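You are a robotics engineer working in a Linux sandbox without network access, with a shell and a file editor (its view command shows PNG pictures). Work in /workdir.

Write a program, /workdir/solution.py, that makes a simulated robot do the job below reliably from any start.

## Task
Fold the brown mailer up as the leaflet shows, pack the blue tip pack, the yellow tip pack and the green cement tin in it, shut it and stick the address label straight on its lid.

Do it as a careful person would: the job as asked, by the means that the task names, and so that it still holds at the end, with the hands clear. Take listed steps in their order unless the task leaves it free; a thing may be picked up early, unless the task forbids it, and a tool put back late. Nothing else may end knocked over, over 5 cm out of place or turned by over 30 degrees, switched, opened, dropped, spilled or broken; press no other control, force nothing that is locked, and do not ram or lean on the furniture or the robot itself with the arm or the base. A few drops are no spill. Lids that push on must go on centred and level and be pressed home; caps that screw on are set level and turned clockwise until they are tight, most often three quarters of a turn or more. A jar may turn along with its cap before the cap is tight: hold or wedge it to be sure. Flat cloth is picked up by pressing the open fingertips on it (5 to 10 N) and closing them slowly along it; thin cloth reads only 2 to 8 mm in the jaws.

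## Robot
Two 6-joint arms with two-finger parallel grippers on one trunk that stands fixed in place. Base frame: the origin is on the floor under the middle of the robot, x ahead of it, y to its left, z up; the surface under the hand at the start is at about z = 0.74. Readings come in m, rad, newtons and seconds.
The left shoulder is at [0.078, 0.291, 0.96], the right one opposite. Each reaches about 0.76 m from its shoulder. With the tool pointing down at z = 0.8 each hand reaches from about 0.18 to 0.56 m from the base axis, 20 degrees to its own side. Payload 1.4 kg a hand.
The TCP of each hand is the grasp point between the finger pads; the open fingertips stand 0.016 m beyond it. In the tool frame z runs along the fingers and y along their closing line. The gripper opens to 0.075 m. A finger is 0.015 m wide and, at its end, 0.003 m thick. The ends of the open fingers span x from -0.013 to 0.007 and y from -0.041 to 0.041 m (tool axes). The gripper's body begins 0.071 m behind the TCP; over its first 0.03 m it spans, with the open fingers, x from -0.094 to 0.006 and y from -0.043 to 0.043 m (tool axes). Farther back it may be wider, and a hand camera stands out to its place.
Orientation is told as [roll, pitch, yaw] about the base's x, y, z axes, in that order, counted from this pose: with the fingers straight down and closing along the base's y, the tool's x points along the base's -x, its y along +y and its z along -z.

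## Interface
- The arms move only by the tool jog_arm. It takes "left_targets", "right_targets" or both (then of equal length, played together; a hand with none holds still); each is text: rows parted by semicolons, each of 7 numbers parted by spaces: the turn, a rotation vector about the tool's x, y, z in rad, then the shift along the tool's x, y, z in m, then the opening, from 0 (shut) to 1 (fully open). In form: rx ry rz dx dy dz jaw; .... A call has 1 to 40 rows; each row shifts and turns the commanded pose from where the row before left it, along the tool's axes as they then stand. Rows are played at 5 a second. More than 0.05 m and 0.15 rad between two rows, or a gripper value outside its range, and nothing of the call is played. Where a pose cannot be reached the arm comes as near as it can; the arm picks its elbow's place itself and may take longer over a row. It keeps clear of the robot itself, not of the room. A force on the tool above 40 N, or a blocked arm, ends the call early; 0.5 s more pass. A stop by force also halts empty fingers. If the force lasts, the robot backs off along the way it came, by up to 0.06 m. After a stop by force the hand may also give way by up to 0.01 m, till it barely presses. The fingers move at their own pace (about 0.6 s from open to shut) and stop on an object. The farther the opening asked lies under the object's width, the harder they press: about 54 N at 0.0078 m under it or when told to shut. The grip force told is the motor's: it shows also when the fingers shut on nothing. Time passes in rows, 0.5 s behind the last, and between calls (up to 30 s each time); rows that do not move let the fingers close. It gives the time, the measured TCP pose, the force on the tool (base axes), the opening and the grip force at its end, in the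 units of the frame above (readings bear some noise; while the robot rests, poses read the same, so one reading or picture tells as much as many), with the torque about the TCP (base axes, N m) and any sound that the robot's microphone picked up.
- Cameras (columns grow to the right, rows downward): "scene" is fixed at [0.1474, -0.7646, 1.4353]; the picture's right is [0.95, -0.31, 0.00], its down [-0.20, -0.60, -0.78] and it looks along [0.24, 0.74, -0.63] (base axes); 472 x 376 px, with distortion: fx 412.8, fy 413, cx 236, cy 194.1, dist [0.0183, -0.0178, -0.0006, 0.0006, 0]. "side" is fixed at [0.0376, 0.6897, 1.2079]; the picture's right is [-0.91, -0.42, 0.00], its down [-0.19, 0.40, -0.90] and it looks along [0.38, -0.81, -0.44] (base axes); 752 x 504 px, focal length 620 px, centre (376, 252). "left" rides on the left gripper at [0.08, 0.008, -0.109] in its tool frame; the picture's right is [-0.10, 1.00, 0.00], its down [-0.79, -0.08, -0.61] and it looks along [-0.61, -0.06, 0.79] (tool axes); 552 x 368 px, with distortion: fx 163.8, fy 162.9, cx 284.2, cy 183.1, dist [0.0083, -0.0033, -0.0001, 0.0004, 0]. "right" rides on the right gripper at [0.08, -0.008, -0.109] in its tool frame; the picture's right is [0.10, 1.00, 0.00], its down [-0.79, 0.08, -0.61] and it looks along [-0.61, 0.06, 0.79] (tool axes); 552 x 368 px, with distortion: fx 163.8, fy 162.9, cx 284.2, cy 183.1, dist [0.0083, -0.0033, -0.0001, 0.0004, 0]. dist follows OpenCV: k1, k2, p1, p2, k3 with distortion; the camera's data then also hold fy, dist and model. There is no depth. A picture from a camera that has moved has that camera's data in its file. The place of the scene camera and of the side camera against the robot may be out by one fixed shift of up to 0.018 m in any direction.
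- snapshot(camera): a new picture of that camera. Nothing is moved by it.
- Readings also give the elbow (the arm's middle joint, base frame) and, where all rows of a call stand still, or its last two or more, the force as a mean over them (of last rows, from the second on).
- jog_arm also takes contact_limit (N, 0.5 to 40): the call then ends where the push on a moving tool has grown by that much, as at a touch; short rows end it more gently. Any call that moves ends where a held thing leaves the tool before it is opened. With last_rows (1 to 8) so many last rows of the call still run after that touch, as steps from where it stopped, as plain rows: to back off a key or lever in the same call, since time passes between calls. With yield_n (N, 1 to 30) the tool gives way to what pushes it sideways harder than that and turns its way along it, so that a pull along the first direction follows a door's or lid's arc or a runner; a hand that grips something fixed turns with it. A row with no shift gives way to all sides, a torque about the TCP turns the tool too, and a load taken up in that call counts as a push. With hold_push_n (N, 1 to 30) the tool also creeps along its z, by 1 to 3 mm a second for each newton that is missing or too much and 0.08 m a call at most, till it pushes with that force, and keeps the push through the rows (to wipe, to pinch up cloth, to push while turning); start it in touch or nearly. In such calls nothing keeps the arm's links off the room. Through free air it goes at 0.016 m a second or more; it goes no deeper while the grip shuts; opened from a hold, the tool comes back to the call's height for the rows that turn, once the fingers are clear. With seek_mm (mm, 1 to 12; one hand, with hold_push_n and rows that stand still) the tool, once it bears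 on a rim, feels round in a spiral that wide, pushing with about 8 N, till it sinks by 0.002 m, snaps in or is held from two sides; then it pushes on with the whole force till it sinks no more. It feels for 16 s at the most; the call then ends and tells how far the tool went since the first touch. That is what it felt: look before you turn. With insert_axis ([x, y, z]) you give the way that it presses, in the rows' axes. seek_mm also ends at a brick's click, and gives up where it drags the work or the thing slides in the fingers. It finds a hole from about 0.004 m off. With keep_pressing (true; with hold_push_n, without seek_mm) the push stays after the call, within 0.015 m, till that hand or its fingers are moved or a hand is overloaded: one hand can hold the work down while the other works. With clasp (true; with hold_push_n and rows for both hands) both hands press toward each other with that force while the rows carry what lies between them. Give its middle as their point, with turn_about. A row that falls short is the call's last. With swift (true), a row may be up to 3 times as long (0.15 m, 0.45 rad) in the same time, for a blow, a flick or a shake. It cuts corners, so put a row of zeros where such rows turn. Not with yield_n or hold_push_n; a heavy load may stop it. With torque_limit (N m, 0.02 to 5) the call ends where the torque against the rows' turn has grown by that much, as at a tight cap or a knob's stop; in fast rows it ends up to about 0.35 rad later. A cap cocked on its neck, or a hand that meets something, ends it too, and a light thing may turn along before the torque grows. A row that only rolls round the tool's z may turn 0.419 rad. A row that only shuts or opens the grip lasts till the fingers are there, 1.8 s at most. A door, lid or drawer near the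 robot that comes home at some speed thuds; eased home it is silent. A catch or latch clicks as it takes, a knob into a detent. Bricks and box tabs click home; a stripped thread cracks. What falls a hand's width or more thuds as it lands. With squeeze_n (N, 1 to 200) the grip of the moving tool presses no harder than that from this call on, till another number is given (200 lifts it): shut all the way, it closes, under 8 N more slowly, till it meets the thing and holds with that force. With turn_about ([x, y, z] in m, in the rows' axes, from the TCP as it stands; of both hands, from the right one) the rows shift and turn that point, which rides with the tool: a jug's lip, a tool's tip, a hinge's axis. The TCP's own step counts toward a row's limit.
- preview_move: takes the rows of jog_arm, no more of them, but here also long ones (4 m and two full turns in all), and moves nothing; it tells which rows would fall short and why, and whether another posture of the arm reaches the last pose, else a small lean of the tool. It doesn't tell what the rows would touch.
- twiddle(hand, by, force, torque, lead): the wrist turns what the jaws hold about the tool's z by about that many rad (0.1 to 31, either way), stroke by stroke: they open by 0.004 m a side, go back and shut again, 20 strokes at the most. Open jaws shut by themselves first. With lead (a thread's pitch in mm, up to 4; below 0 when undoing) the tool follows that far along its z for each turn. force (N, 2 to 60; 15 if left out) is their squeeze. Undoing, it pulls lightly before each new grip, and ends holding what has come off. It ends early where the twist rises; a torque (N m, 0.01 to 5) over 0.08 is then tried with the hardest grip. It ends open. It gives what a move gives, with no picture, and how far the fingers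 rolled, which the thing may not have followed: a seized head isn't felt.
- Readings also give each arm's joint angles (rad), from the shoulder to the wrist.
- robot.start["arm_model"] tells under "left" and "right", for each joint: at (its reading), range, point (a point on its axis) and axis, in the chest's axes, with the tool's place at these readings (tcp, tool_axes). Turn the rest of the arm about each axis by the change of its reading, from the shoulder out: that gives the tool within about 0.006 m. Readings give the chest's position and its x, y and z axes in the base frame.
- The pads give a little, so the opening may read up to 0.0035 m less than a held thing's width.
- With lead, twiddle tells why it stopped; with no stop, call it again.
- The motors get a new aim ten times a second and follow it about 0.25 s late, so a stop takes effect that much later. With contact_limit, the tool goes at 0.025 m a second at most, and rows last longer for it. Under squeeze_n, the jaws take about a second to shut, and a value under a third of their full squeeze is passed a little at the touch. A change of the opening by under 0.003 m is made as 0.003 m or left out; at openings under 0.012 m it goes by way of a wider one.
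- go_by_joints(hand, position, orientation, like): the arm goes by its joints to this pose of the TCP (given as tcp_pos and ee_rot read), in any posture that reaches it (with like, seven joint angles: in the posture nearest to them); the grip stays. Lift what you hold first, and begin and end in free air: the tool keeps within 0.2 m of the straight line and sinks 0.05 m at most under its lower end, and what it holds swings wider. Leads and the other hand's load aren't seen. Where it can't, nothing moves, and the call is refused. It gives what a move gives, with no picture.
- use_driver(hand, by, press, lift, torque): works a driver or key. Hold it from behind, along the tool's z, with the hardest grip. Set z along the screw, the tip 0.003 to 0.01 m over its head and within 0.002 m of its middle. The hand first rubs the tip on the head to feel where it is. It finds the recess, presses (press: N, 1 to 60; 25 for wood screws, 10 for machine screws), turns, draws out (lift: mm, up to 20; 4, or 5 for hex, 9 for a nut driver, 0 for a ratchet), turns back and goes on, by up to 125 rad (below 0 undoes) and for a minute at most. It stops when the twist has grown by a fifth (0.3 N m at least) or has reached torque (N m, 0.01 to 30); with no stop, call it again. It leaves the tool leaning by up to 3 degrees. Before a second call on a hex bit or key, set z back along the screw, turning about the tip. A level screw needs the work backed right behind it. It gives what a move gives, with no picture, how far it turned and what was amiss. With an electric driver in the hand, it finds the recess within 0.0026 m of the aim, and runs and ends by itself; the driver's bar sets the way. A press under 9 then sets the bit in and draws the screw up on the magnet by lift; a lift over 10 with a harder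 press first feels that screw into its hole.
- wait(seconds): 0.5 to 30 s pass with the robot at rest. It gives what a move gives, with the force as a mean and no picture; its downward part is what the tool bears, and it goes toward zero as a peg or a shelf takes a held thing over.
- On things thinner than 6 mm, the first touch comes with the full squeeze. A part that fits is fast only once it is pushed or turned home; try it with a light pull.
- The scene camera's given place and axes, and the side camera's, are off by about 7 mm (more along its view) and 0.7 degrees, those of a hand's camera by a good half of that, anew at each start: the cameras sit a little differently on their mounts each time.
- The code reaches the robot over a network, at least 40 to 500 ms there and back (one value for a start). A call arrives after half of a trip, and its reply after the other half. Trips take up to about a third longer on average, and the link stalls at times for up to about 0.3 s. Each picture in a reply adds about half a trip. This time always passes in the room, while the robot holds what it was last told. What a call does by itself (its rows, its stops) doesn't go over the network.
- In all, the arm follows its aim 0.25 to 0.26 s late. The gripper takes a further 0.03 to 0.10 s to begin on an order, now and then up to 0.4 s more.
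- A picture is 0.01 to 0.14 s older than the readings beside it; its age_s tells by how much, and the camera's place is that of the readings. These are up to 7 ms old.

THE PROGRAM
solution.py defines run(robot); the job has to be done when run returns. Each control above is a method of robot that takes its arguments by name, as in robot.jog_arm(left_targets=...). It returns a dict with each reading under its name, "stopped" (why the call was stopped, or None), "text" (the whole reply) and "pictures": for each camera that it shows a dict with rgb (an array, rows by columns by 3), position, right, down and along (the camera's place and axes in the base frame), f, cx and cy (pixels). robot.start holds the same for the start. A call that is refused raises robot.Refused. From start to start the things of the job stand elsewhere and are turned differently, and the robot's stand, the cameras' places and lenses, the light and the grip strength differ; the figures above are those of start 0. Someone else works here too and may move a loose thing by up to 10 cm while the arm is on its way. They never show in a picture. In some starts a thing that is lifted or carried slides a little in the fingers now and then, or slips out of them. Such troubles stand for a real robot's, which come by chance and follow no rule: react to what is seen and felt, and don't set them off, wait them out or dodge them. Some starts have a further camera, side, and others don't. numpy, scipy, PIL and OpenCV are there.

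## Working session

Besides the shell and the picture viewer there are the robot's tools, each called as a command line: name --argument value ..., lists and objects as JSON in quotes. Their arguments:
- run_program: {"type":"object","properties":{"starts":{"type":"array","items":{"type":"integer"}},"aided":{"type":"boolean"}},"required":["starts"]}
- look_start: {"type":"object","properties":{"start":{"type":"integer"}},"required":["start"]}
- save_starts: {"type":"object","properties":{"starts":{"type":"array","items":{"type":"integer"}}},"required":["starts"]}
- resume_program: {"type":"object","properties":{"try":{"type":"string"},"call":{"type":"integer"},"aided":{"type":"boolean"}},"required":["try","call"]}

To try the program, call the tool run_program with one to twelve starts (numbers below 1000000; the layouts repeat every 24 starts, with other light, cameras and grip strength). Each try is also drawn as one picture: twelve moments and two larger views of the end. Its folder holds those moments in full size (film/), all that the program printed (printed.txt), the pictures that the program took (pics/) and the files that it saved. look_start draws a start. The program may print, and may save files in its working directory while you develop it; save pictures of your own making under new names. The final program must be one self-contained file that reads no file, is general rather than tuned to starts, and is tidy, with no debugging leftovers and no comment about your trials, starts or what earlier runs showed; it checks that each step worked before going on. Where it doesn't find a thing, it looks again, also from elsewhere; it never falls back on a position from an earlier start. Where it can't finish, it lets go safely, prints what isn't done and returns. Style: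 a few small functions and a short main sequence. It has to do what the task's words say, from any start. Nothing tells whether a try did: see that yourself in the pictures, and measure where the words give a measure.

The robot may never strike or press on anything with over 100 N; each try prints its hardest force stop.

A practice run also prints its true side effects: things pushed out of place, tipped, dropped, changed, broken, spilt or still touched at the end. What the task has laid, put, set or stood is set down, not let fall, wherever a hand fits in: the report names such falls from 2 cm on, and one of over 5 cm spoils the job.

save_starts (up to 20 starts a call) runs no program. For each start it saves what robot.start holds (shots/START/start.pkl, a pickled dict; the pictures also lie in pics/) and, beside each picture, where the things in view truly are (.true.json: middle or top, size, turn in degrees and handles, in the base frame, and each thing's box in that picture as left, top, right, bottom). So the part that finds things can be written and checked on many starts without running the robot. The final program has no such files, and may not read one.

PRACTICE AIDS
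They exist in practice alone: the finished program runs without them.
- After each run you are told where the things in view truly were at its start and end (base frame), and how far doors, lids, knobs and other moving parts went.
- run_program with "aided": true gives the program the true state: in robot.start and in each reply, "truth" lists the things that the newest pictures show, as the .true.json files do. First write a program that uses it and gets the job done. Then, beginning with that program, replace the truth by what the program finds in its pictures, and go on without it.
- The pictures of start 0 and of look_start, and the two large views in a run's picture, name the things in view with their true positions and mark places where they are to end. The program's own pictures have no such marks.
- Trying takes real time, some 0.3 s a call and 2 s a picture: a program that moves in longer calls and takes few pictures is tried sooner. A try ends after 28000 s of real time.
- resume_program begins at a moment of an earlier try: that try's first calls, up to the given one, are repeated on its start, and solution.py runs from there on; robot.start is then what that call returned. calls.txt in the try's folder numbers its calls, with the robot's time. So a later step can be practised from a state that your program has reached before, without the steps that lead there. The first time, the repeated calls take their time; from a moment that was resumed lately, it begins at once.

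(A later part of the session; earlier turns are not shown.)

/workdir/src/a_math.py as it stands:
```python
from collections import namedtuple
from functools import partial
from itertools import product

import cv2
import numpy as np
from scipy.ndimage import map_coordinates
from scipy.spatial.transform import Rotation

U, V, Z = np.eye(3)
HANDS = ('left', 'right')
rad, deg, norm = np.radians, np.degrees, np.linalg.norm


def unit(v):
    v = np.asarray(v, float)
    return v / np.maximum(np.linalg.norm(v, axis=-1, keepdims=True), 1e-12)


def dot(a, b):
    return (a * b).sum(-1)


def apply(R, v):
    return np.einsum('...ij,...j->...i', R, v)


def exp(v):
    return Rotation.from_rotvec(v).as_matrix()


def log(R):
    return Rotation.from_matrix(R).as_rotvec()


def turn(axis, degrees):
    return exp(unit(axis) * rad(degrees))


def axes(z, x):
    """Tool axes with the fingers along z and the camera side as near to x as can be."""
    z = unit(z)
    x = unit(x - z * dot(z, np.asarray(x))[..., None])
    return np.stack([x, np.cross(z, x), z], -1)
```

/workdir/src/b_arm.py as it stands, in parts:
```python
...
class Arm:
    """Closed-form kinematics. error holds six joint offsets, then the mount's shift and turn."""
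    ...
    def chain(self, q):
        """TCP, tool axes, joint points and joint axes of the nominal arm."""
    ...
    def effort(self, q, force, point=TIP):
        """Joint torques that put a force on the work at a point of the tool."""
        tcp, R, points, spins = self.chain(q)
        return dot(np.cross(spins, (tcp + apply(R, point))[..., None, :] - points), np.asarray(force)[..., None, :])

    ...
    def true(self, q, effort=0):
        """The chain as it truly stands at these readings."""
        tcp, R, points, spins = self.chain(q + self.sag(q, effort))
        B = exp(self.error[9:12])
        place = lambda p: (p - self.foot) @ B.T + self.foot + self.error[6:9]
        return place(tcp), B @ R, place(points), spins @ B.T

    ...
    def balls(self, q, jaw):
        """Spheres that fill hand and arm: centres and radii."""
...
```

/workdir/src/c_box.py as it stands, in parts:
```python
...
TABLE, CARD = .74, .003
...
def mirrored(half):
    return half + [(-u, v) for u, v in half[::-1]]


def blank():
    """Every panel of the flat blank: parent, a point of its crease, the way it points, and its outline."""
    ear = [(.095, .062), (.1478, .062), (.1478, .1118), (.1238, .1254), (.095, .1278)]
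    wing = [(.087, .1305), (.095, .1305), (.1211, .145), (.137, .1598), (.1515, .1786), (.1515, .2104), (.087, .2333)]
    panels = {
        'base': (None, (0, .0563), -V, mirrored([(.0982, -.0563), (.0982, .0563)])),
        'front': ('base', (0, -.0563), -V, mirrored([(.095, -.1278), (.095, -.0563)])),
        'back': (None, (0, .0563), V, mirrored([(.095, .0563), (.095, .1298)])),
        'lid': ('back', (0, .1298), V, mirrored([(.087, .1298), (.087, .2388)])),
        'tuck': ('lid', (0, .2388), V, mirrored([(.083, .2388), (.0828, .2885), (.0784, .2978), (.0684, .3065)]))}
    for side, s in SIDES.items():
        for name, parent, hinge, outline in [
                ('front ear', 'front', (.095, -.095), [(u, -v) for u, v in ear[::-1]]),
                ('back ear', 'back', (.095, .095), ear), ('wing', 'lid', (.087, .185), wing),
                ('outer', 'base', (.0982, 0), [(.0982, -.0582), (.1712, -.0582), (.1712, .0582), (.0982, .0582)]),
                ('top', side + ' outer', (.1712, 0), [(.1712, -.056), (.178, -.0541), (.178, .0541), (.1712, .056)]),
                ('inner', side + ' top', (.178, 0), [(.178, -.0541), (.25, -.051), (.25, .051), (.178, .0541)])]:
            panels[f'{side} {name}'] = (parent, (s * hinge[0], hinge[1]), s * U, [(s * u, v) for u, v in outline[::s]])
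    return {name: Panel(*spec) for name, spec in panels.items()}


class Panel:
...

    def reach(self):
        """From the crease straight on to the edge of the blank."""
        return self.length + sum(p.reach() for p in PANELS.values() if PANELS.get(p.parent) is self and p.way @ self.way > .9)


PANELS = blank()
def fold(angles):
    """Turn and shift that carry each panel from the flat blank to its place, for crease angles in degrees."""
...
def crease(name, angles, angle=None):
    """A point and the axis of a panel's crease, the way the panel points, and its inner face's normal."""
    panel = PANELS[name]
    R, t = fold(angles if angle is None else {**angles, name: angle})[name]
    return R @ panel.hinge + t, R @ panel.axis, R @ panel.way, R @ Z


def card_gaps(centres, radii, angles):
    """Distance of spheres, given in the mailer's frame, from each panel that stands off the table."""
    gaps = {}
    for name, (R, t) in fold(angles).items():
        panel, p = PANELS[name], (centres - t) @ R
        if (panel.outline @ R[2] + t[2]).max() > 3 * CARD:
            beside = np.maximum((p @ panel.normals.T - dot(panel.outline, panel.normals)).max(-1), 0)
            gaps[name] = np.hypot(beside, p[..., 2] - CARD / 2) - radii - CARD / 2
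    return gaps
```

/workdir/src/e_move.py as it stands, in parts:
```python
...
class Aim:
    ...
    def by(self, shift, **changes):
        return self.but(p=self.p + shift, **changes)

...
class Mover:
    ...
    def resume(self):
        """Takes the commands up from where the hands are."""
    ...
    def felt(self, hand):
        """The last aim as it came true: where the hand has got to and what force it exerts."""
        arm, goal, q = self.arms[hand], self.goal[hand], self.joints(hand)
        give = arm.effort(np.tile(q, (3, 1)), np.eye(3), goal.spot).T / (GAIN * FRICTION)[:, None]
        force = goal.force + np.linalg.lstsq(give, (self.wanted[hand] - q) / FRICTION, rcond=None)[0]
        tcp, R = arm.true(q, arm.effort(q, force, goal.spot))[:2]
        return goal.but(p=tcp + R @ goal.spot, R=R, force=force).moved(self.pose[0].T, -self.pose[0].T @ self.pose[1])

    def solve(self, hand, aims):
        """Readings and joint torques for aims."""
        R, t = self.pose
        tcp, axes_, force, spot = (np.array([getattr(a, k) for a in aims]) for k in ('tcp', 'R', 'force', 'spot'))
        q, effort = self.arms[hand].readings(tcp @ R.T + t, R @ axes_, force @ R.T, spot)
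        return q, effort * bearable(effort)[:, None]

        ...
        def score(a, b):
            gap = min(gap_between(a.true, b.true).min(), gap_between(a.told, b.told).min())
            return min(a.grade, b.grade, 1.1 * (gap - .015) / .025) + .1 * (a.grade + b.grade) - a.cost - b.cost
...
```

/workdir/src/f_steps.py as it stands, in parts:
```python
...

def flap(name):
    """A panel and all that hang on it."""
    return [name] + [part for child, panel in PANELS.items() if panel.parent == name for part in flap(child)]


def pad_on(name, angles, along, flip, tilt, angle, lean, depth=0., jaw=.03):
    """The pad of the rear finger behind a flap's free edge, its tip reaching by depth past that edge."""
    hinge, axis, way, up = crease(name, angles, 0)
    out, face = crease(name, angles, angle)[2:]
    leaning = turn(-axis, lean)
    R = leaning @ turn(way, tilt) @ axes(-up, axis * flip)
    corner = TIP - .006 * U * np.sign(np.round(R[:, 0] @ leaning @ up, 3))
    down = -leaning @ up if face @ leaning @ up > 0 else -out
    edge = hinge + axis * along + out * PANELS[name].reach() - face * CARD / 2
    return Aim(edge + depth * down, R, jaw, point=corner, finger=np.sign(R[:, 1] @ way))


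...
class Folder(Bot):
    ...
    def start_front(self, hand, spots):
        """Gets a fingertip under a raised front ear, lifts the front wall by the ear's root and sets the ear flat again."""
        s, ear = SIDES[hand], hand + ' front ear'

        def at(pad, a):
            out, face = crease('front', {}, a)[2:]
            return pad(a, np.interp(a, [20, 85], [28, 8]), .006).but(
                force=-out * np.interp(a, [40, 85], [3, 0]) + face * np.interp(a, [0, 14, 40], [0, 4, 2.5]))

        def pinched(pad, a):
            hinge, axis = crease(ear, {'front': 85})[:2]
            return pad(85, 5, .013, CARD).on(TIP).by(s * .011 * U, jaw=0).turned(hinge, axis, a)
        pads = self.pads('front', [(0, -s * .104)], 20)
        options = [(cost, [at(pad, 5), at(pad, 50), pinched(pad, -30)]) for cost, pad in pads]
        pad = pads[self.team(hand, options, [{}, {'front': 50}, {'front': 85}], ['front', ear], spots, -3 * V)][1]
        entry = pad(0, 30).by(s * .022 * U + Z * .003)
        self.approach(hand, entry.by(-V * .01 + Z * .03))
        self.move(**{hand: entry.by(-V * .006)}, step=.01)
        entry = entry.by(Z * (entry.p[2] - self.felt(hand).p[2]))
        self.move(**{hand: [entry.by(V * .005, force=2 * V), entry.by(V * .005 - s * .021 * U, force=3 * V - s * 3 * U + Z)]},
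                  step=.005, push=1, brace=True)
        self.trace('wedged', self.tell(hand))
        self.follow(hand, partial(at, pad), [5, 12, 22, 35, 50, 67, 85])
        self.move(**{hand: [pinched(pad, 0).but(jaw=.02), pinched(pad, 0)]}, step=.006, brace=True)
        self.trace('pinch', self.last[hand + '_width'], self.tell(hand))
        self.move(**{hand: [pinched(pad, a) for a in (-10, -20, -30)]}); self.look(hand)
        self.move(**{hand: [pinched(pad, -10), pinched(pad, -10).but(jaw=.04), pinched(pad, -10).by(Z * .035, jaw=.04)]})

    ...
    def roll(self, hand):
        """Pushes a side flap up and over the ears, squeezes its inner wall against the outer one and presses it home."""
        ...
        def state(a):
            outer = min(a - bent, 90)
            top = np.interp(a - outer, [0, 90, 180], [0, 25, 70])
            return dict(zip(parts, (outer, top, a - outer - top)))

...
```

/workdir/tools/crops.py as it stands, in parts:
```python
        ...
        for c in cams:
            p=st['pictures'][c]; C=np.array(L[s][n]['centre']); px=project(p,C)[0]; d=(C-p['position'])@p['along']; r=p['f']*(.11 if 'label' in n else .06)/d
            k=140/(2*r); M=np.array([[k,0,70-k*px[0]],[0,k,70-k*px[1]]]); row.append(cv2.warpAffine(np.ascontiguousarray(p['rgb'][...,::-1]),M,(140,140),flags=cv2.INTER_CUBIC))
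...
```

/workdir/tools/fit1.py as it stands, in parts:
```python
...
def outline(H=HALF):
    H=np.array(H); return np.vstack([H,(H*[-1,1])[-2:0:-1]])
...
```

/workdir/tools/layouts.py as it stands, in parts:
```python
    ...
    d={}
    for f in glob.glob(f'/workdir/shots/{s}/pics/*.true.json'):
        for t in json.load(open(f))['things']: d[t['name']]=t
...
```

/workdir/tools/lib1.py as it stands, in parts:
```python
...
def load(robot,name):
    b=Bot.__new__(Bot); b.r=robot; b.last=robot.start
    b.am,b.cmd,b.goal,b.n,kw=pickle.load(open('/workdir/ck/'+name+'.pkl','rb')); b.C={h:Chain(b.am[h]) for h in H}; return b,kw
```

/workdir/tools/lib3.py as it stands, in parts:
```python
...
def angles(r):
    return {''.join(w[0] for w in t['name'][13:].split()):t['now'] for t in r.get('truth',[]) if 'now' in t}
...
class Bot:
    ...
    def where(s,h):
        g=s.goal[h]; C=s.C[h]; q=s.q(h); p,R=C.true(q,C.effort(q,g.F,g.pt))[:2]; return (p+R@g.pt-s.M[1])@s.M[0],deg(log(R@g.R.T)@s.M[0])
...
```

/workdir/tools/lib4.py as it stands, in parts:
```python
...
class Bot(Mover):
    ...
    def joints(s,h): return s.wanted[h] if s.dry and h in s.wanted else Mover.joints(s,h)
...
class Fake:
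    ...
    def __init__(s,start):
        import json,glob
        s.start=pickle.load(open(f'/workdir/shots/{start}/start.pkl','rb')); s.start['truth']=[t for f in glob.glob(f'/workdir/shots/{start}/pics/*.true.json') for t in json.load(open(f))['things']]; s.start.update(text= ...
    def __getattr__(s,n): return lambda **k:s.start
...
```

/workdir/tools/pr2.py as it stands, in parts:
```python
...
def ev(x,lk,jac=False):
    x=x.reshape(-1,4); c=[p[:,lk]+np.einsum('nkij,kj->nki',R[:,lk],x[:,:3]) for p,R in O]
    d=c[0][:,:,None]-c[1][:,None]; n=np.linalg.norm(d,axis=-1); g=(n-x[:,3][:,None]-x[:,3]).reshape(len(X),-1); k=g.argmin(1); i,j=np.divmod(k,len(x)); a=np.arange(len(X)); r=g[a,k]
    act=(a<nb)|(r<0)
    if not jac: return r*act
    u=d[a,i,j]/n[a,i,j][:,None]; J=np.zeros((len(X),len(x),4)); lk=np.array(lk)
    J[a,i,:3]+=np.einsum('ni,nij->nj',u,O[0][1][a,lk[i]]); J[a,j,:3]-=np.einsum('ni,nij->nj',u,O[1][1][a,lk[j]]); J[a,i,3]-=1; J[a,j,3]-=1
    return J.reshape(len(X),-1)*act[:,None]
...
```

View /workdir/v/m.png

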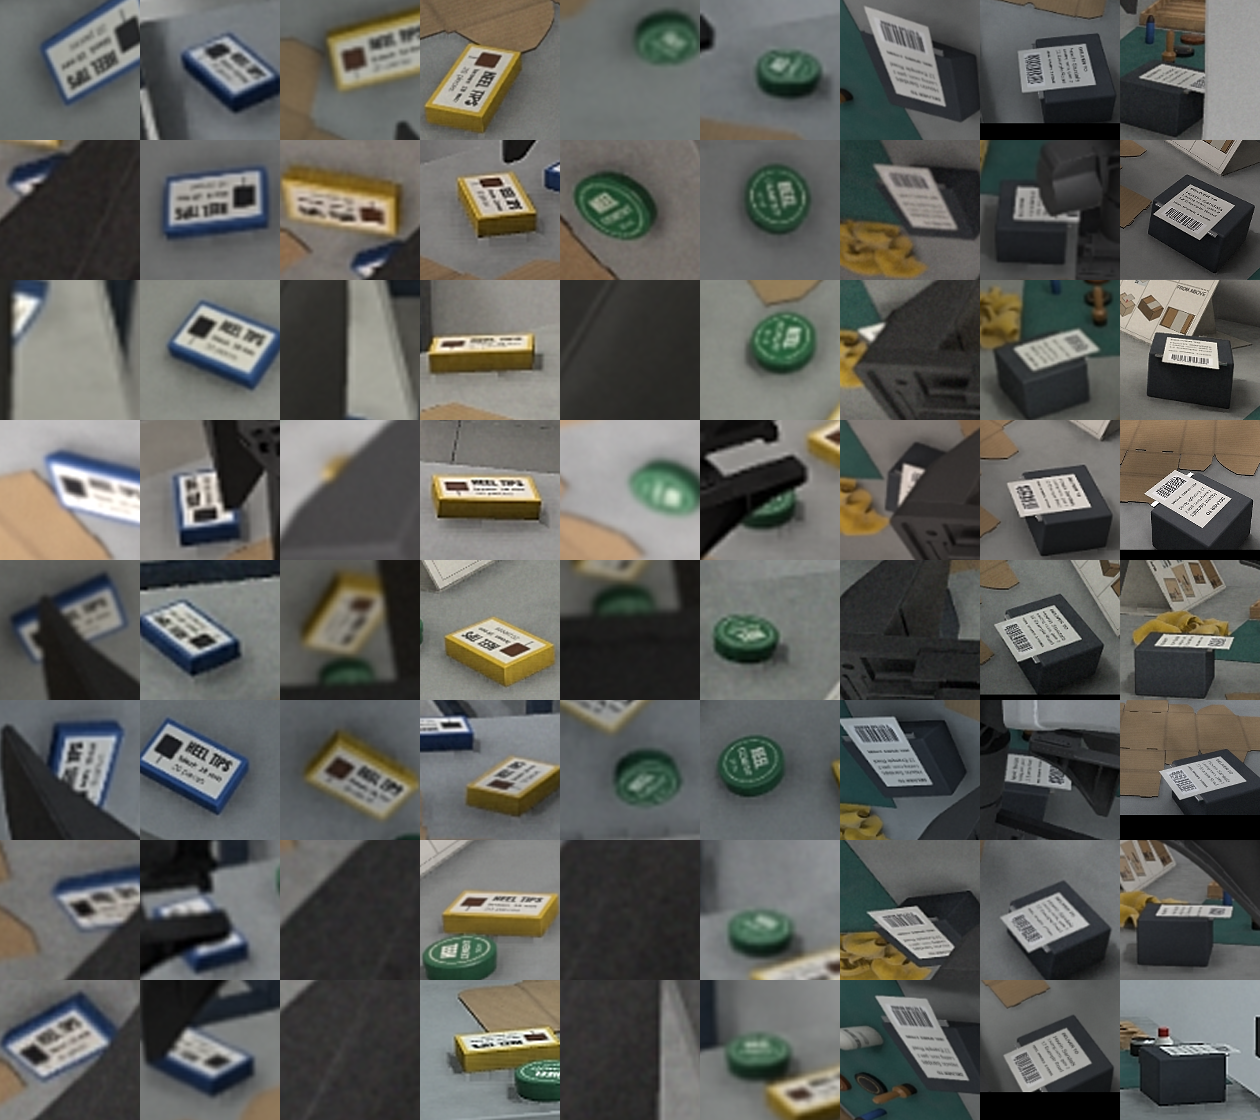

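```bash
cd /workdir; cp -r src src_old; python3 - <<'E'
import re
p='/workdir/src/c_box.py'; s=open(p).read()
s=s.replace("'front': ('base', (0, -.0563), -V, mirrored([(.095, -.1278), (.095, -.0563)])),","'front': ('base', (0, -.0563), -V, mirrored([(.095, -.1297), (.095, -.0563)])),")
s=s.replace("(.1238, .1254), (.095, .1278)]","(.1238, .1254), (.095, .1284)]")
open(p,'w').write(s)
p='/workdir/src/f_steps.py'; s=open(p).read()
s=s.replace("return pad(a, np.interp(a, [20, 85], [28, 8]), .006)","return pad(a, np.interp(a, [20, 85], [28, 8]), .008)").replace("pad(85, 5, .013, CARD)","pad(85, 5, .015, CARD)").replace("entry = pad(0, 30).by(s * .022 * U + Z * .003)","entry = pad(0, 30).by(s * .022 * U + V * .002 + Z * .003)")
open(p,'w').write(s)
E
cat > src/d_see.py <<'E'
# ---------------------------------------------------------------- pictures

CREASES = list(PANELS)[1:]
FINGER_RIM = np.array([(.005, .0584, -.041), (.005, .0539, -.031), (.005, .0494, -.021), (.005, .0454, -.011), (.005, .0436, 0),
                       (.005, .0422, .008), (.005, .0409, .016), (.005, .0379, .016), (-.007, .0379, .016),
                       (-.0135, .0379, .008), (-.0205, .0379, 0), (-.0297, .0379, -.011)])


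def flap(name):
    """A panel and all that hang on it."""
    return [name] + [part for child, panel in PANELS.items() if panel.parent == name for part in flap(child)]


def rim_samples():
    """Points along the edges of all panels: the panel, the point, the outward normal, and whether the edge is a cut one."""
    found = []
    for k, panel in enumerate(PANELS.values()):
        for a, b, normal in zip(panel.outline, np.roll(panel.outline, -1, 0), panel.normals):
            count = int((norm(b - a) - .004) / .005)
            for point in a + np.outer((np.arange(count) + 1) / (count + 1), b - a):
                cut = all(other.beside(point + normal * .001) > 0 for other in PANELS.values())
                notch = abs(point[0]) < .014 and point[1] < -.12
                tab = abs(point[0]) > .249 and .017 < abs(point[1]) < .042
                if not notch:
                    found.append((k, point + tab * normal * .002, normal, cut))
    return [np.array(column) for column in zip(*found)]


RIM_PANEL, RIM_POINT, RIM_NORMAL, RIM_CUT = rim_samples()
MOVED_BY = np.array([[name in flap(hinge) for hinge in CREASES] for name in PANELS])


class Solid:
    """The mailer's panels as they stand in the room."""

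    def __init__(self, pose, angles):
        frames = fold(angles).values()
        self.turns = pose[0] @ np.array([R for R, _ in frames])
        self.shifts = np.array([t for _, t in frames]) @ pose[0].T + pose[1]

    def depths(self, origin, rays):
        """How far each ray goes till it meets card."""
        nearest = np.full(len(rays), np.inf)
        for panel, R, t in zip(PANELS.values(), self.turns, self.shifts):
            corners = panel.outline @ R.T + t - origin
            height = corners[0] @ R[:, 2]
            hit = np.flatnonzero((np.cross(corners, np.roll(corners, -1, 0)) * height @ rays.T).min(0) > 0)
            nearest[hit] = np.minimum(nearest[hit], height / (rays[hit] @ R[:, 2]))
        return nearest

    def leverage(self, panels, points, pulls):
        """How far points of panels go along their pulls for a degree of each crease."""
        hinges = apply(self.turns, [p.hinge for p in PANELS.values()]) + self.shifts
        spins = apply(self.turns, [p.axis for p in PANELS.values()])
        return rad(dot(spins[1:], np.cross(points[:, None] - hinges[1:], pulls[:, None]))) * MOVED_BY[panels]


def balanced(rgb):
    """The picture with its grey things made neutral."""
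    rgb = rgb.astype(np.float32)
    few = rgb[::4, ::4].reshape(-1, 3) + 1
    share = few / few.mean(1, keepdims=True)
    return rgb / np.median(share[(np.ptp(share, axis=1) < .24) & (few.max(1) < 245)], 0).astype(np.float32)


def sample(image, pixels):
    """Bilinear values at pixels [rows, columns, 2]; nan outside the picture."""
    return cv2.remap(image, pixels.astype(np.float32), None, cv2.INTER_LINEAR, borderValue=(np.nan,) * 4)


class View:
    """A picture and its camera. error is the part of the estimate that places the camera."""

    def __init__(self, name, picture, error, arm=None, q=None, effort=0):
        self.name, self.error, self.arm, self.q, self.effort = name, error, arm, q, effort
        self.given = np.array(picture['position']), exp(log(np.c_[picture['right'], picture['down'], picture['along']]))
        self.lens = np.array([[picture['f'], 0, picture['cx']], [0, picture.get('fy', picture['f']), picture['cy']], [0, 0, 1]])
        self.dist, self.f = np.array(picture.get('dist', np.zeros(5)), float), picture['f']
        self.rgb = balanced(picture['rgb'])
        self.grey = self.rgb.mean(2)
        self.red = self.rgb[..., 0] - self.rgb[..., 2]
        self.brown = cv2.GaussianBlur(self.red / (3 * self.grey + 1), (0, 0), .7)
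        self.wobble = np.repeat([.0006, .0025], 3) * (1 + 3 * np.any(effort) if arm else .3)
        self.jitter = np.zeros(6)
        self.locate()

    def locate(self):
        """Places the camera by the present estimate."""
        position, R = self.given
        if self.arm:
            (read, T0), (tcp, T) = self.arm.chain(self.q)[:2], self.arm.true(self.q, self.effort)[:2]
            position, R = tcp + T @ ((position - read) @ T0 + self.error[12:15]), T @ exp(self.error[15:]) @ T0.T @ R
        else:
            position, R = position + self.error[:3], exp(self.error[3:]) @ R
        self.position, self.R = position + self.jitter[:3], exp(self.jitter[3:]) @ R

    def sensitivity(self):
        """The camera's shift and turn for a change in each of its errors."""
        columns, position, R = [], self.position, self.R
        for change in np.eye(len(self.error)) * 1e-5:
            self.error += change
            self.locate()
            self.error -= change
            columns.append(np.r_[self.position - position, log(self.R @ R.T)] / 1e-5)
        self.locate()
        return np.array(columns).T

    def project(self, points):
        """Pixels of points; those behind the camera land far outside the picture."""
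        seen = (points - self.position) @ self.R
        x, y = (seen[..., k] / np.maximum(seen[..., 2], 1e-4) for k in (0, 1))
        (k1, k2, p1, p2, k3), r = self.dist, np.minimum(x * x + y * y, 5 if self.arm else 1)
        gain = 1 + r * (k1 + r * (k2 + r * k3))
        bent = np.stack([x * gain + 2 * p1 * x * y + p2 * (r + 2 * x * x), y * gain + p1 * (r + 2 * y * y) + 2 * p2 * x * y], -1)
        return np.where(seen[..., 2:] > .02, bent * self.lens.diagonal()[:2] + self.lens[:2, 2], -1e4)

    def mask(self, centres, radii):
        """Marks what the robot's spheres hide, and sorts a grid of rays into card and not card."""
        step = round(self.grey.shape[1] / 140)
        pixels = np.stack(np.meshgrid(*(np.arange(0, n, step) for n in self.grey.shape[::-1])), -1)
        rays = unit(np.c_[cv2.undistortPoints(pixels.reshape(-1, 1, 2).astype(float), self.lens, self.dist)[:, 0],
                          np.ones(pixels.size // 2)])
        seen = (centres - self.position) @ self.R
        far = norm(seen, axis=1)
        cone = np.sqrt(np.maximum(1 - ((radii + .003) / far) ** 2, 0)) + (far < radii + .02)
        hidden = (rays @ unit(seen).T > cone).any(1).reshape(pixels.shape[:2]).astype(np.float32)
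        hidden = cv2.warpAffine(hidden, np.eye(2, 3) * step, self.grey.shape[::-1]) > .3
        self.open = np.where(hidden | ((self.grey < 55) & (self.brown < .09)), np.nan, 1).astype(np.float32)
        votes = np.nan_to_num(np.clip((self.brown - .075) / .02, -1, 1) * self.open)[::step, ::step].ravel()
        self.rays, self.votes = rays[votes != 0], votes[votes != 0]

    def overlap(self, solid):
        """How much more card than background the picture shows where the mailer should be."""
        return self.votes[self.depths(solid, self.rays @ self.R.T) < np.inf].sum()

    def depths(self, solid, rays):
        return solid.depths(self.position, rays)

    def rim(self, solid):
        """The mailer's edges that stand against the background: panels, points, and the outward way across the ray."""
        R = solid.turns[RIM_PANEL]
        points, normals, faces = apply(R, RIM_POINT) + solid.shifts[RIM_PANEL], apply(R, RIM_NORMAL), R[..., 2]
        rays = points - self.position
        out = unit(np.cross(np.cross(faces, normals), rays))
        out *= np.sign(dot(out, normals))[:, None]
        shows_flutes = RIM_CUT & (dot(normals, rays) < 0)
        points = points + faces * (np.sign(dot(out, faces)) * np.where(shows_flutes, -.45, 1) * CARD / 2)[:, None]
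        beyond = rays + out * (CARD + 2 * norm(rays, axis=1) / self.f)[:, None]
        keep = np.isfinite(sample(self.open, self.project(points)[None])[0]) & (abs(dot(out, normals)) > .12)
        keep &= self.depths(solid, beyond) == np.inf
        return RIM_PANEL[keep], points[keep], out[keep]

    def across(self, points, out):
        """Pixels of edge points, the edge's outward normals in the picture, and pixels per metre along them."""
        pixels = self.project(points)
        moved = np.stack([self.project(points + 1e-5 * way) - pixels for way in np.eye(3)], 1) / 1e-5
        along = np.einsum('ni,nij->nj', np.cross(out, points - self.position), moved)
        normals = unit(along[:, ::-1] * [1, -1])
        pulls = apply(moved, normals)
        sign = np.sign(dot(pulls, out))[:, None]
        return pixels, normals * sign, pulls * sign

    def card_edges(self, pixels, normals, reach):
        """For each normal, the nearest offset within reach at which brown turns to grey; nan where there is none."""
        offsets = np.arange(-int(reach.max()) - 4, int(reach.max()) + 4.6, .5)
        brown, red, free = np.moveaxis(sample(np.dstack([self.brown, self.red, self.open]),
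                                              pixels[:, None] + normals[:, None] * offsets[:, None]), -1, 0)
        i = np.arange(8, len(offsets) - 9)
        inside, outside = (brown[:, i - 8] + brown[:, i - 6]) / 2, (brown[:, i + 8] + brown[:, i + 6]) / 2
        middle = (red[:, i - 6] + red[:, i + 6]) / 2
        before, after = red[:, i] - middle, red[:, i + 1] - middle
        found = offsets[i] + .5 * before / np.maximum(before - after, 1e-6) + .225
        good = (before > 0) & (after <= 0) & (inside > .1) & (inside < .3) & (outside < inside - .07) & (outside < .09)
        good &= (free[:, i + 8] * free[:, i - 6] == 1) & (abs(found) < reach[:, None])
        return np.where(good.any(1), found[np.arange(len(found)), np.where(good, abs(found), 99).argmin(1)], np.nan)

    def finger_shift(self):
        """How far the open fingers show from where the camera's mount puts them, in tool axes."""
        tcp, T = self.arm.true(self.q)[:2]
        ends = np.concatenate([np.stack([FINGER_RIM[:-1], FINGER_RIM[1:]], 1), np.stack([FINGER_RIM[1:], FINGER_RIM[:-1]], 1) * [1, -1, 1]])
        ends = np.repeat(ends, 3, 0) @ T.T + tcp
        points = ends[:, 0] + (ends[:, 1] - ends[:, 0]) * np.resize([.2, .5, .8], len(ends))[:, None]
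        out, shift = np.cross(points - self.position, ends[:, 1] - ends[:, 0]), np.zeros(3)
        for reach in 12, 8, 4, 2, 2:
            pixels, normals, pulls = self.across(points + shift, out)
            offsets = np.arange(-reach - 3, reach + 3.1, .25)
            grey = sample(self.grey, pixels[:, None] + normals[:, None] * offsets[:, None])
            i = np.arange(8, len(offsets) - 8)
            rise = np.where(grey[:, i - 8] < 85, grey[:, i + 2] - grey[:, i - 2], 0) * np.exp(-(offsets[i] / reach / 2) ** 2)
            best = i[rise.argmax(1)]
            ramp = np.take_along_axis(grey, best[:, None] + np.arange(-6, 7), 1)
            contrast = ramp[:, -1] - ramp[:, 0]
            gaps = offsets[best] + (6.5 - np.clip((ramp - ramp[:, :1]) / np.maximum(contrast, 1)[:, None], 0, 1).sum(1)) / 4
            clear = contrast > 25
            shift += robust_fit(pulls[clear], gaps[clear], np.ones(clear.sum()), reach / 4, np.eye(3) * 1e4, np.zeros(3))[0]
        return shift @ T


def robust_fit(J, gaps, weights, scale, information, pull):
    """The step that closes most gaps, against a prior that asks for pull; also its information and the gaps left."""
    step = np.zeros(len(pull))
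    for _ in range(5):
        weighed = J.T * (weights / (1 + ((gaps - J @ step) / scale) ** 2))
        step = np.linalg.solve(weighed @ J + information, weighed @ gaps + information @ pull)
    return step, weighed @ J + information, gaps - J @ step


def climb(score, start, strides, rounds):
    """A pattern search for a higher score, with strides that halve from round to round."""
    best, top = np.array(start, float), score(np.array(start, float))
    for moves in (np.vstack([np.diag(strides), -np.diag(strides)]) / 2 ** k for k in range(rounds)):
        for _ in range(8):
            scores = [score(best + move) for move in moves]
            if max(scores) <= top:
                break
            best, top = best + moves[np.argmax(scores)], max(scores)
    return best, top


E
python3 - <<'E'
p='/workdir/src/c_box.py'; s=open(p).read()
s=s.replace('''    def reach(self):''','''    def beside(self, points):
        """How far points of the panel's plane lie outside its outline."""
        return (points @ self.normals.T - dot(self.outline, self.normals)).max(-1)

    def reach(self):''')
s=s.replace('''            beside = np.maximum((p @ panel.normals.T - dot(panel.outline, panel.normals)).max(-1), 0)
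            gaps[name] = np.hypot(beside, p[..., 2] - CARD / 2) - radii - CARD / 2''','''            gaps[name] = np.hypot(np.maximum(panel.beside(p), 0), p[..., 2] - CARD / 2) - radii - CARD / 2''')
open(p,'w').write(s)
p='/workdir/src/f_steps.py'; s=open(p).read()
a=s.index('def flap(name)'); b=s.index('def pad_on'); s=s[:a]+s[b:]; open(p,'w').write(s)
E
cat > src/e_watch.py <<'E'


# ---------------------------------------------------------------- keeping track

SLOTS = {'left': slice(0, 18), 'right': slice(18, 36), 'scene': slice(36, 42), 'side': slice(42, 48)}
POSE, BENDS = slice(48, 51), slice(51, 67)
ARM_DOUBT = np.r_[rad([.35, .35, .4, 2.5, 1.3, 1.2]), .01, .003, .003, rad([.1, .3, .1]), [.004] * 3, rad([.3] * 3)]
CAMERA_DOUBT = np.r_[[.015] * 3, rad([.8] * 3)]


def placed(x, y, yaw):
    return turn(Z, yaw), np.array([x, y, TABLE])


class Watcher(Mover):
    """Keeps one estimate, with its covariance, of the errors of arms and cameras and of the mailer's place and creases."""

    def __init__(self, robot):
        super().__init__(robot)
        self.state, self.angles, self.things = np.zeros(BENDS.stop), dict.fromkeys(CREASES, 0.), {}
        self.cov = np.diag(np.r_[ARM_DOUBT, ARM_DOUBT, CAMERA_DOUBT, CAMERA_DOUBT, .03, .03, 8, [1] * len(CREASES)] ** 2)
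        self.arms = {hand: Arm(robot.start['arm_model'][hand], np.array(robot.start['chest position']), self.state[SLOTS[hand]])
                     for hand in HANDS}
        for arm in self.arms.values():
            arm.error[10] = rad(-.85)
        self.fixed = [name for name in ('scene', 'side') if name in robot.start['pictures']]
        self.resume()

    @property
    def pose(self):
        return placed(*self.state[POSE])

    def view(self, name, reply=None):
        """A camera's picture, out of a reply or taken anew."""
        self.last = reply or self.robot.snapshot(camera=name)
        rider = ()
        if name in HANDS:
            force, spot = self.pose[0] @ self.felt(name).force, self.goal[name].spot
            rider = self.arms[name], self.joints(name), self.arms[name].effort(self.joints(name), force, spot) * self.goal[name].force.any()
        view = View(name, self.last['pictures'][name], self.state[SLOTS[name]], *rider)
        view.mask(*map(np.concatenate, zip(*(self.arms[h].balls(self.joints(h), self.last[h + '_width']) for h in HANDS))))
        return view

    def rows(self, view, solid):
        """The rim points of a view, and how they move across the rim with the state and with the camera's jitter."""
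        panels, points, out = view.rim(solid)
        pixels, normals, pulls = view.across(points, out)
        by_state, by_jitter = np.zeros((len(points), len(self.state))), -np.c_[pulls, np.cross(points - view.position, pulls)]
        by_state[:, SLOTS[view.name]] = by_jitter @ view.errors
        by_state[:, POSE] = np.c_[pulls[:, :2], rad(np.cross(points - self.pose[1], pulls)[:, 2])]
        by_state[:, BENDS] = solid.leverage(panels, points, pulls)
        return pixels, normals, norm(pulls, axis=1), by_state, by_jitter

    def refine(self, views, reaches=(2, 1, .5, .2, 0)):
        """Draws the estimate to the card's edges in the pictures. Gives the share of the edges that it has met."""
        self.state[BENDS] = [self.angles[name] for name in CREASES]
        prior, n = self.state.copy(), len(self.state)
        information = block_diag(np.linalg.inv(self.cov), *(np.diag(view.wobble ** -2) for view in views))
        for view in views:
            view.errors = view.sensitivity()
        for reach in reaches:
            solid, parts = Solid(self.pose, self.angles), []
            for k, view in enumerate(views):
                pixels, normals, zoom, by_state, by_jitter = self.rows(view, solid)
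                if len(pixels):
                    noise = np.hypot(.35, .0005 * zoom)
                    window = np.clip(reach * np.sqrt(dot(by_state @ self.cov, by_state)), 1.5 + 2 * noise, 30)
                    parts.append((np.c_[by_state, np.kron(np.eye(len(views))[k], by_jitter)], view.card_edges(pixels, normals, window),
                                  np.minimum(zoom / 1000, 1) / 3 / np.maximum(noise, window / 8) ** 2, np.maximum(noise, window / 4), noise))
            if not parts:
                return 0
            J, gaps, weights, scales, noise = map(np.concatenate, zip(*parts))
            met = np.isfinite(gaps)
            step, known, left = robust_fit(J[met], gaps[met], weights[met], scales[met], information,
                                           np.r_[prior - self.state, -np.ravel([view.jitter for view in views])])
            self.state += step[:n]
            self.angles.update(zip(CREASES, self.state[BENDS]))
            for view, change in zip(views, step[n:].reshape(-1, 6)):
                view.jitter += change
                view.locate()
        self.cov = np.linalg.inv(known)[:n, :n]
        self.count = len(gaps)
        return (abs(left) < 2.5 * noise[met]).sum() / max(len(gaps), 30)

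    def unsettle(self, shift, spin, **bends):
        """Forgets the creases' old doubts, and allows for a slide of the mailer."""
        self.cov[BENDS], self.cov[:, BENDS] = 0, 0
        self.cov[BENDS, BENDS] = np.diag([bends.get(name, np.clip(abs(self.angles[name]) / 4, .7, 3)) ** 2 for name in CREASES])
        self.cov[POSE, POSE] += np.diag([shift, shift, spin]) ** 2

    def overlap(self, views, place=None, **angles):
        solid = Solid(self.pose if place is None else placed(*place), {**self.angles, **angles})
        return sum(view.overlap(solid) for view in views)
E
sed -i 's/^from scipy.ndimage import map_coordinates/from scipy.linalg import block_diag/' src/a_math.py
cat > tools/load.py <<'E'
import sys,pickle,glob,json,time
for f in 'a_math b_arm c_box d_see e_move e_watch'.split(): exec(compile(open(f'/workdir/src/{f}.py').read(),f,'exec'))
np.set_printoptions(precision=2,suppress=True,linewidth=200)
class Rb:
    def __init__(s,start): s.start=pickle.load(open(f'/workdir/shots/{start}/start.pkl','rb'))
def things(s): return {t['name']:t for f in glob.glob(f'/workdir/shots/{s}/pics/*.true.json') for t in json.load(open(f))['things']}
def draw(w,view,k=1):
    im=cv2.resize(np.clip(view.rgb,0,255).astype('u1')[...,::-1],None,fx=k,fy=k); hid=cv2.resize(np.isnan(view.open).astype('u1'),None,fx=k,fy=k)>0; im[hid,0]=im[hid,0]//2+60
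    solid=Solid(w.pose,w.angles); _,P,out=view.rim(solid)
    allp=apply(solid.turns[RIM_PANEL],RIM_POINT)+solid.shifts[RIM_PANEL]
    put=lambda p,c:[cv2.circle(im,tuple(np.round((q+.5)*k-.5).astype(int)),k//2,c,-1) for q in p if abs(q).max()<3000]
    put(view.project(allp),(255,255,0))
    if len(P):
        px,n,pl=view.across(P,out); d=view.card_edges(px,n,np.full(len(P),2.5)); put(px[np.isfinite(d)],(0,255,0)); put(px[~np.isfinite(d)],(0,0,255))
    return im
def mont(ims,cols,W=552,H=368,out='/workdir/v/m.png'):
    ims=[cv2.resize(i,(W,H),interpolation=cv2.INTER_AREA) if i.shape[:2]!=(H,W) else i for i in ims]; ims+=[ims[0]*0]*(-len(ims)%cols)
    cv2.imwrite(out,np.vstack([np.hstack(ims[i:i+cols]) for i in range(0,len(ims),cols)]))
E
cat > tools/t1.py <<'E'
exec(open('/workdir/tools/load.py').read())
cal=pickle.load(open('/workdir/ck/cal.pkl','rb'))
for run in ('016_start11','017_start11','016_start10','016_start20','017_start0','017_start5'):
    s=int(run[9:]); m,am,D=pickle.load(open(f'/workdir/runs/{run}/views.pkl','rb')); rb=Rb(s); w=Watcher(rb); m=things(s)['brown mailer']
    t0=time.time(); w.state[POSE]=m['centre'][0]+.008,m['centre'][1]-.008,m['yaw']+2
    vs=[w.view(h,dict(r,pictures={h:c})) for h,r,c in D]; fx=[w.view(c,rb.start) for c in w.fixed]; t1=time.time()
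    for h in HANDS:
        X=np.array([v.finger_shift() for v in vs if v.name==h]); print(h,np.median(X,0)*1e3,X.std(0)*1e3,end=' ')
    t2=time.time(); w.unsettle(0,0); q=w.refine(vs+fx,(2,1.5,1,.5,.25,.1,0,0))
    print('\n',run,q,w.count,w.state[POSE]-[*m['centre'][:2],m['yaw']],(w.state[48:50]-m['centre'][:2])*1e3,np.array([t1-t0,t2-t1,time.time()-t2]),abs(w.state[BENDS]).max())
    for h in HANDS: e=w.arms[h].error; print('  ',deg(e[:6]),deg(cal[s,h][:6]),e[12:15]*1e3,deg(e[15:]),np.array([v.jitter for v in vs if v.name==h]).std(0)*1e3)
    if run=='017_start11': mont([draw(w,v) for v in vs[:4]+fx],3)
E
python3 tools/t1.py
```

```text
left [-1.17 -1.68  1.71] [2.37 3.76 2.26] right [ 1.13 -0.59 -3.23] [6.97 3.3  8.93] 
 016_start11 0.9468874928612222 7004 [-0.01 -0.   -0.29] [-7.72 -2.25] [0.82 0.1  2.67] 0.28255680383293313
   [ 0.01  0.21 -0.02  2.89 -1.13  0.33] [-0.28  0.32 -0.02  2.89 -1.19  0.35] [ 1.46  1.92 -0.63] [ 0.    0.33 -0.04] [0.4  0.34 0.26 1.01 1.07 1.99]
   [ 0.29 -0.03  0.22  1.1   1.63  1.63] [0.43 0.03 0.05 1.18 1.71 1.83] [-2.18  2.48  0.04] [0.39 0.2  0.08] [0.28 0.34 0.15 1.11 1.03 1.6 ]
left [-0.77 -1.98  0.75] [ 5.31  5.37 10.09] right [ 1.48 -0.63 -3.09] [ 6.24  4.24 16.56] 
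 017_start11 0.9542583315181877 4591 [-0.01 -0.   -0.34] [-7.38 -1.94] [0.76 0.07 1.48] 0.24789634712366362
   [-0.13  0.24  0.08  2.93 -1.19  0.15] [-0.28  0.32 -0.02  2.89 -1.19  0.35] [ 1.24  2.23 -1.44] [ 0.06  0.3  -0.04] [0.34 0.38 0.34 1.06 0.93 1.64]
   [ 0.16 -0.09  0.23  1.13  1.76  1.56] [0.43 0.03 0.05 1.18 1.71 1.83] [-1.81  2.    1.84] [0.33 0.13 0.07] [0.41 0.34 0.13 1.31 1.41 1.65]
left [ 3.9   4.8  -1.01] [7.06 3.45 8.55] right [-2.23 -1.34 -0.65] [4.22 3.52 3.65] 
 016_start10 0.92537793502734 6218 [-0.    0.   -0.14] [-1.17  4.06] [0.6  0.1  2.17] 0.23367498518724777
   [ 0.18 -0.01  0.09  1.23  1.68 -0.49] [ 0.41 -0.14  0.29  1.12  1.62 -0.57] [-3.35 -5.43  2.75] [ 0.01 -0.25  0.09] [0.31 0.25 0.18 0.88 1.02 1.89]
   [-0.12 -0.12 -0.07 -1.2  -1.54  0.42] [-0.4  -0.16  0.03 -1.21 -1.57  0.75] [2.54 2.61 0.44] [ 0.35 -0.01 -0.01] [0.43 0.35 0.34 1.29 1.1  2.06]
left [3.65 0.58 2.14] [ 6.99  6.13 12.4 ] right [ 3.73  3.1  -4.65] [ 6.69  5.79 12.56] 
 016_start20 0.9427815445675541 6047 [ 0.   0.  -0.2] [1.69 0.68] [0.65 0.1  2.17] 0.3674238476539282
   [ 0.28 -0.12  0.1   0.13  0.49 -0.09] [ 0.35 -0.23  0.12  0.15  0.57 -0.37] [-3.    0.41 -0.91] [ 0.04 -0.12 -0.  ] [0.26 0.28 0.15 0.96 0.89 1.7 ]
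   [ 0.2  -0.03  0.19 -2.17  0.58  0.28] [ 0.03  0.    0.31 -2.27  0.62  0.56] [-3.66 -3.02  3.77] [ 0.11 -0.27  0.06] [0.15 0.27 0.13 1.08 0.61 1.85]
left [-1.07  1.8   3.41] [ 6.44  3.94 14.38] right [ 5.35  0.23 -3.99] [8.76 7.13 6.34] 
 017_start0 0.9247572815533981 4120 [ 0.01 -0.   -0.16] [ 6.01 -3.17] [0.46 0.07 1.41] 0.2524079315892427
   [-0.03 -0.06 -0.4  -3.96 -1.24 -1.42] [-0.25 -0.04 -0.36 -4.17 -1.15 -1.69] [ 0.34 -0.39 -2.88] [0.52 0.23 0.1 ] [0.17 0.25 0.19 0.68 0.65 1.09]
   [-0.08  0.03  0.02  0.72  0.82 -0.17] [ 0.23  0.41 -0.21  0.85  0.73 -0.12] [-6.03 -0.42  4.06] [-0.17 -0.15 -0.  ] [0.27 0.31 0.13 0.96 1.04 1.96]
left [ 0.62 -1.55 -1.99] [ 4.78  3.09 11.12] right [ 0.48  0.   -4.06] [4.14 2.92 3.34] 
 017_start5 0.9427698574338086 4910 [-0.01  0.   -0.33] [-10.84   1.02] [0.59 0.11 1.89] 0.34093728315821803
   [-0.19  0.44 -0.78  2.41 -1.14 -1.21] [-0.43  0.46 -0.9   2.51 -1.27 -1.06] [-0.34  1.08  3.87] [-0.15  0.16  0.06] [0.49 0.53 0.32 1.22 1.65 1.52]
   [-0.16  0.39 -0.34  4.16 -0.47  1.23] [ 0.05  0.44 -0.41  4.25 -0.49  1.39] [-1.52  0.97  2.87] [-0.29  0.31  0.07] [0.42 0.34 0.37 0.91 1.16 1.78]
```

```bash
cd /workdir; cat > tools/t2.py <<'E'
exec(open('/workdir/tools/load.py').read())
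for run in ('016_start11','017_start11','016_start10','016_start20','017_start0','017_start5'):
    s=int(run[9:]); m,am,D=pickle.load(open(f'/workdir/runs/{run}/views.pkl','rb')); rb=Rb(s); w=Watcher(rb)
    vs=[w.view(h,dict(r,pictures={h:c})) for h,r,c in D if r[h+'_width']>.07]
    for h in HANDS:
        X=np.array([v.finger_shift() for v in vs if v.name==h]); print(h,len(X),np.median(X,0)*1e3,1.48*np.median(abs(X-np.median(X,0)),0)*1e3,(abs(X-np.median(X,0)).max(1)>.002).sum(),end=' ')
    print()
E
python3 tools/t2.py
```

```text
left 8 [-1.05 -1.81  1.88] [0.19 0.88 0.2 ] 0 right 8 [ 2.21 -0.59 -3.15] [0.75 0.34 0.49] 0 
left 6 [-1.12 -2.07  1.75] [0.55 0.15 0.27] 1 right 6 [ 1.57 -1.46 -3.13] [0.61 1.33 0.13] 0 
left 8 [ 4.26  5.26 -1.04] [0.29 0.14 0.15] 0 right 8 [-2.84 -1.34 -1.6 ] [0.45 1.15 0.73] 0 
left 8 [3.76 0.4  2.51] [0.58 0.45 0.42] 0 right 8 [ 4.37  3.8  -4.89] [0.81 1.01 0.36] 0 
left 6 [-0.88  1.5   3.82] [0.75 0.55 0.69] 2 right 6 [ 7.9  -0.01 -4.96] [0.79 0.88 0.73] 1 
left 6 [ 1.05 -1.5  -2.25] [0.44 0.18 0.61] 0 right 6 [ 1.41 -0.28 -4.08] [0.62 0.83 0.05] 0 
```

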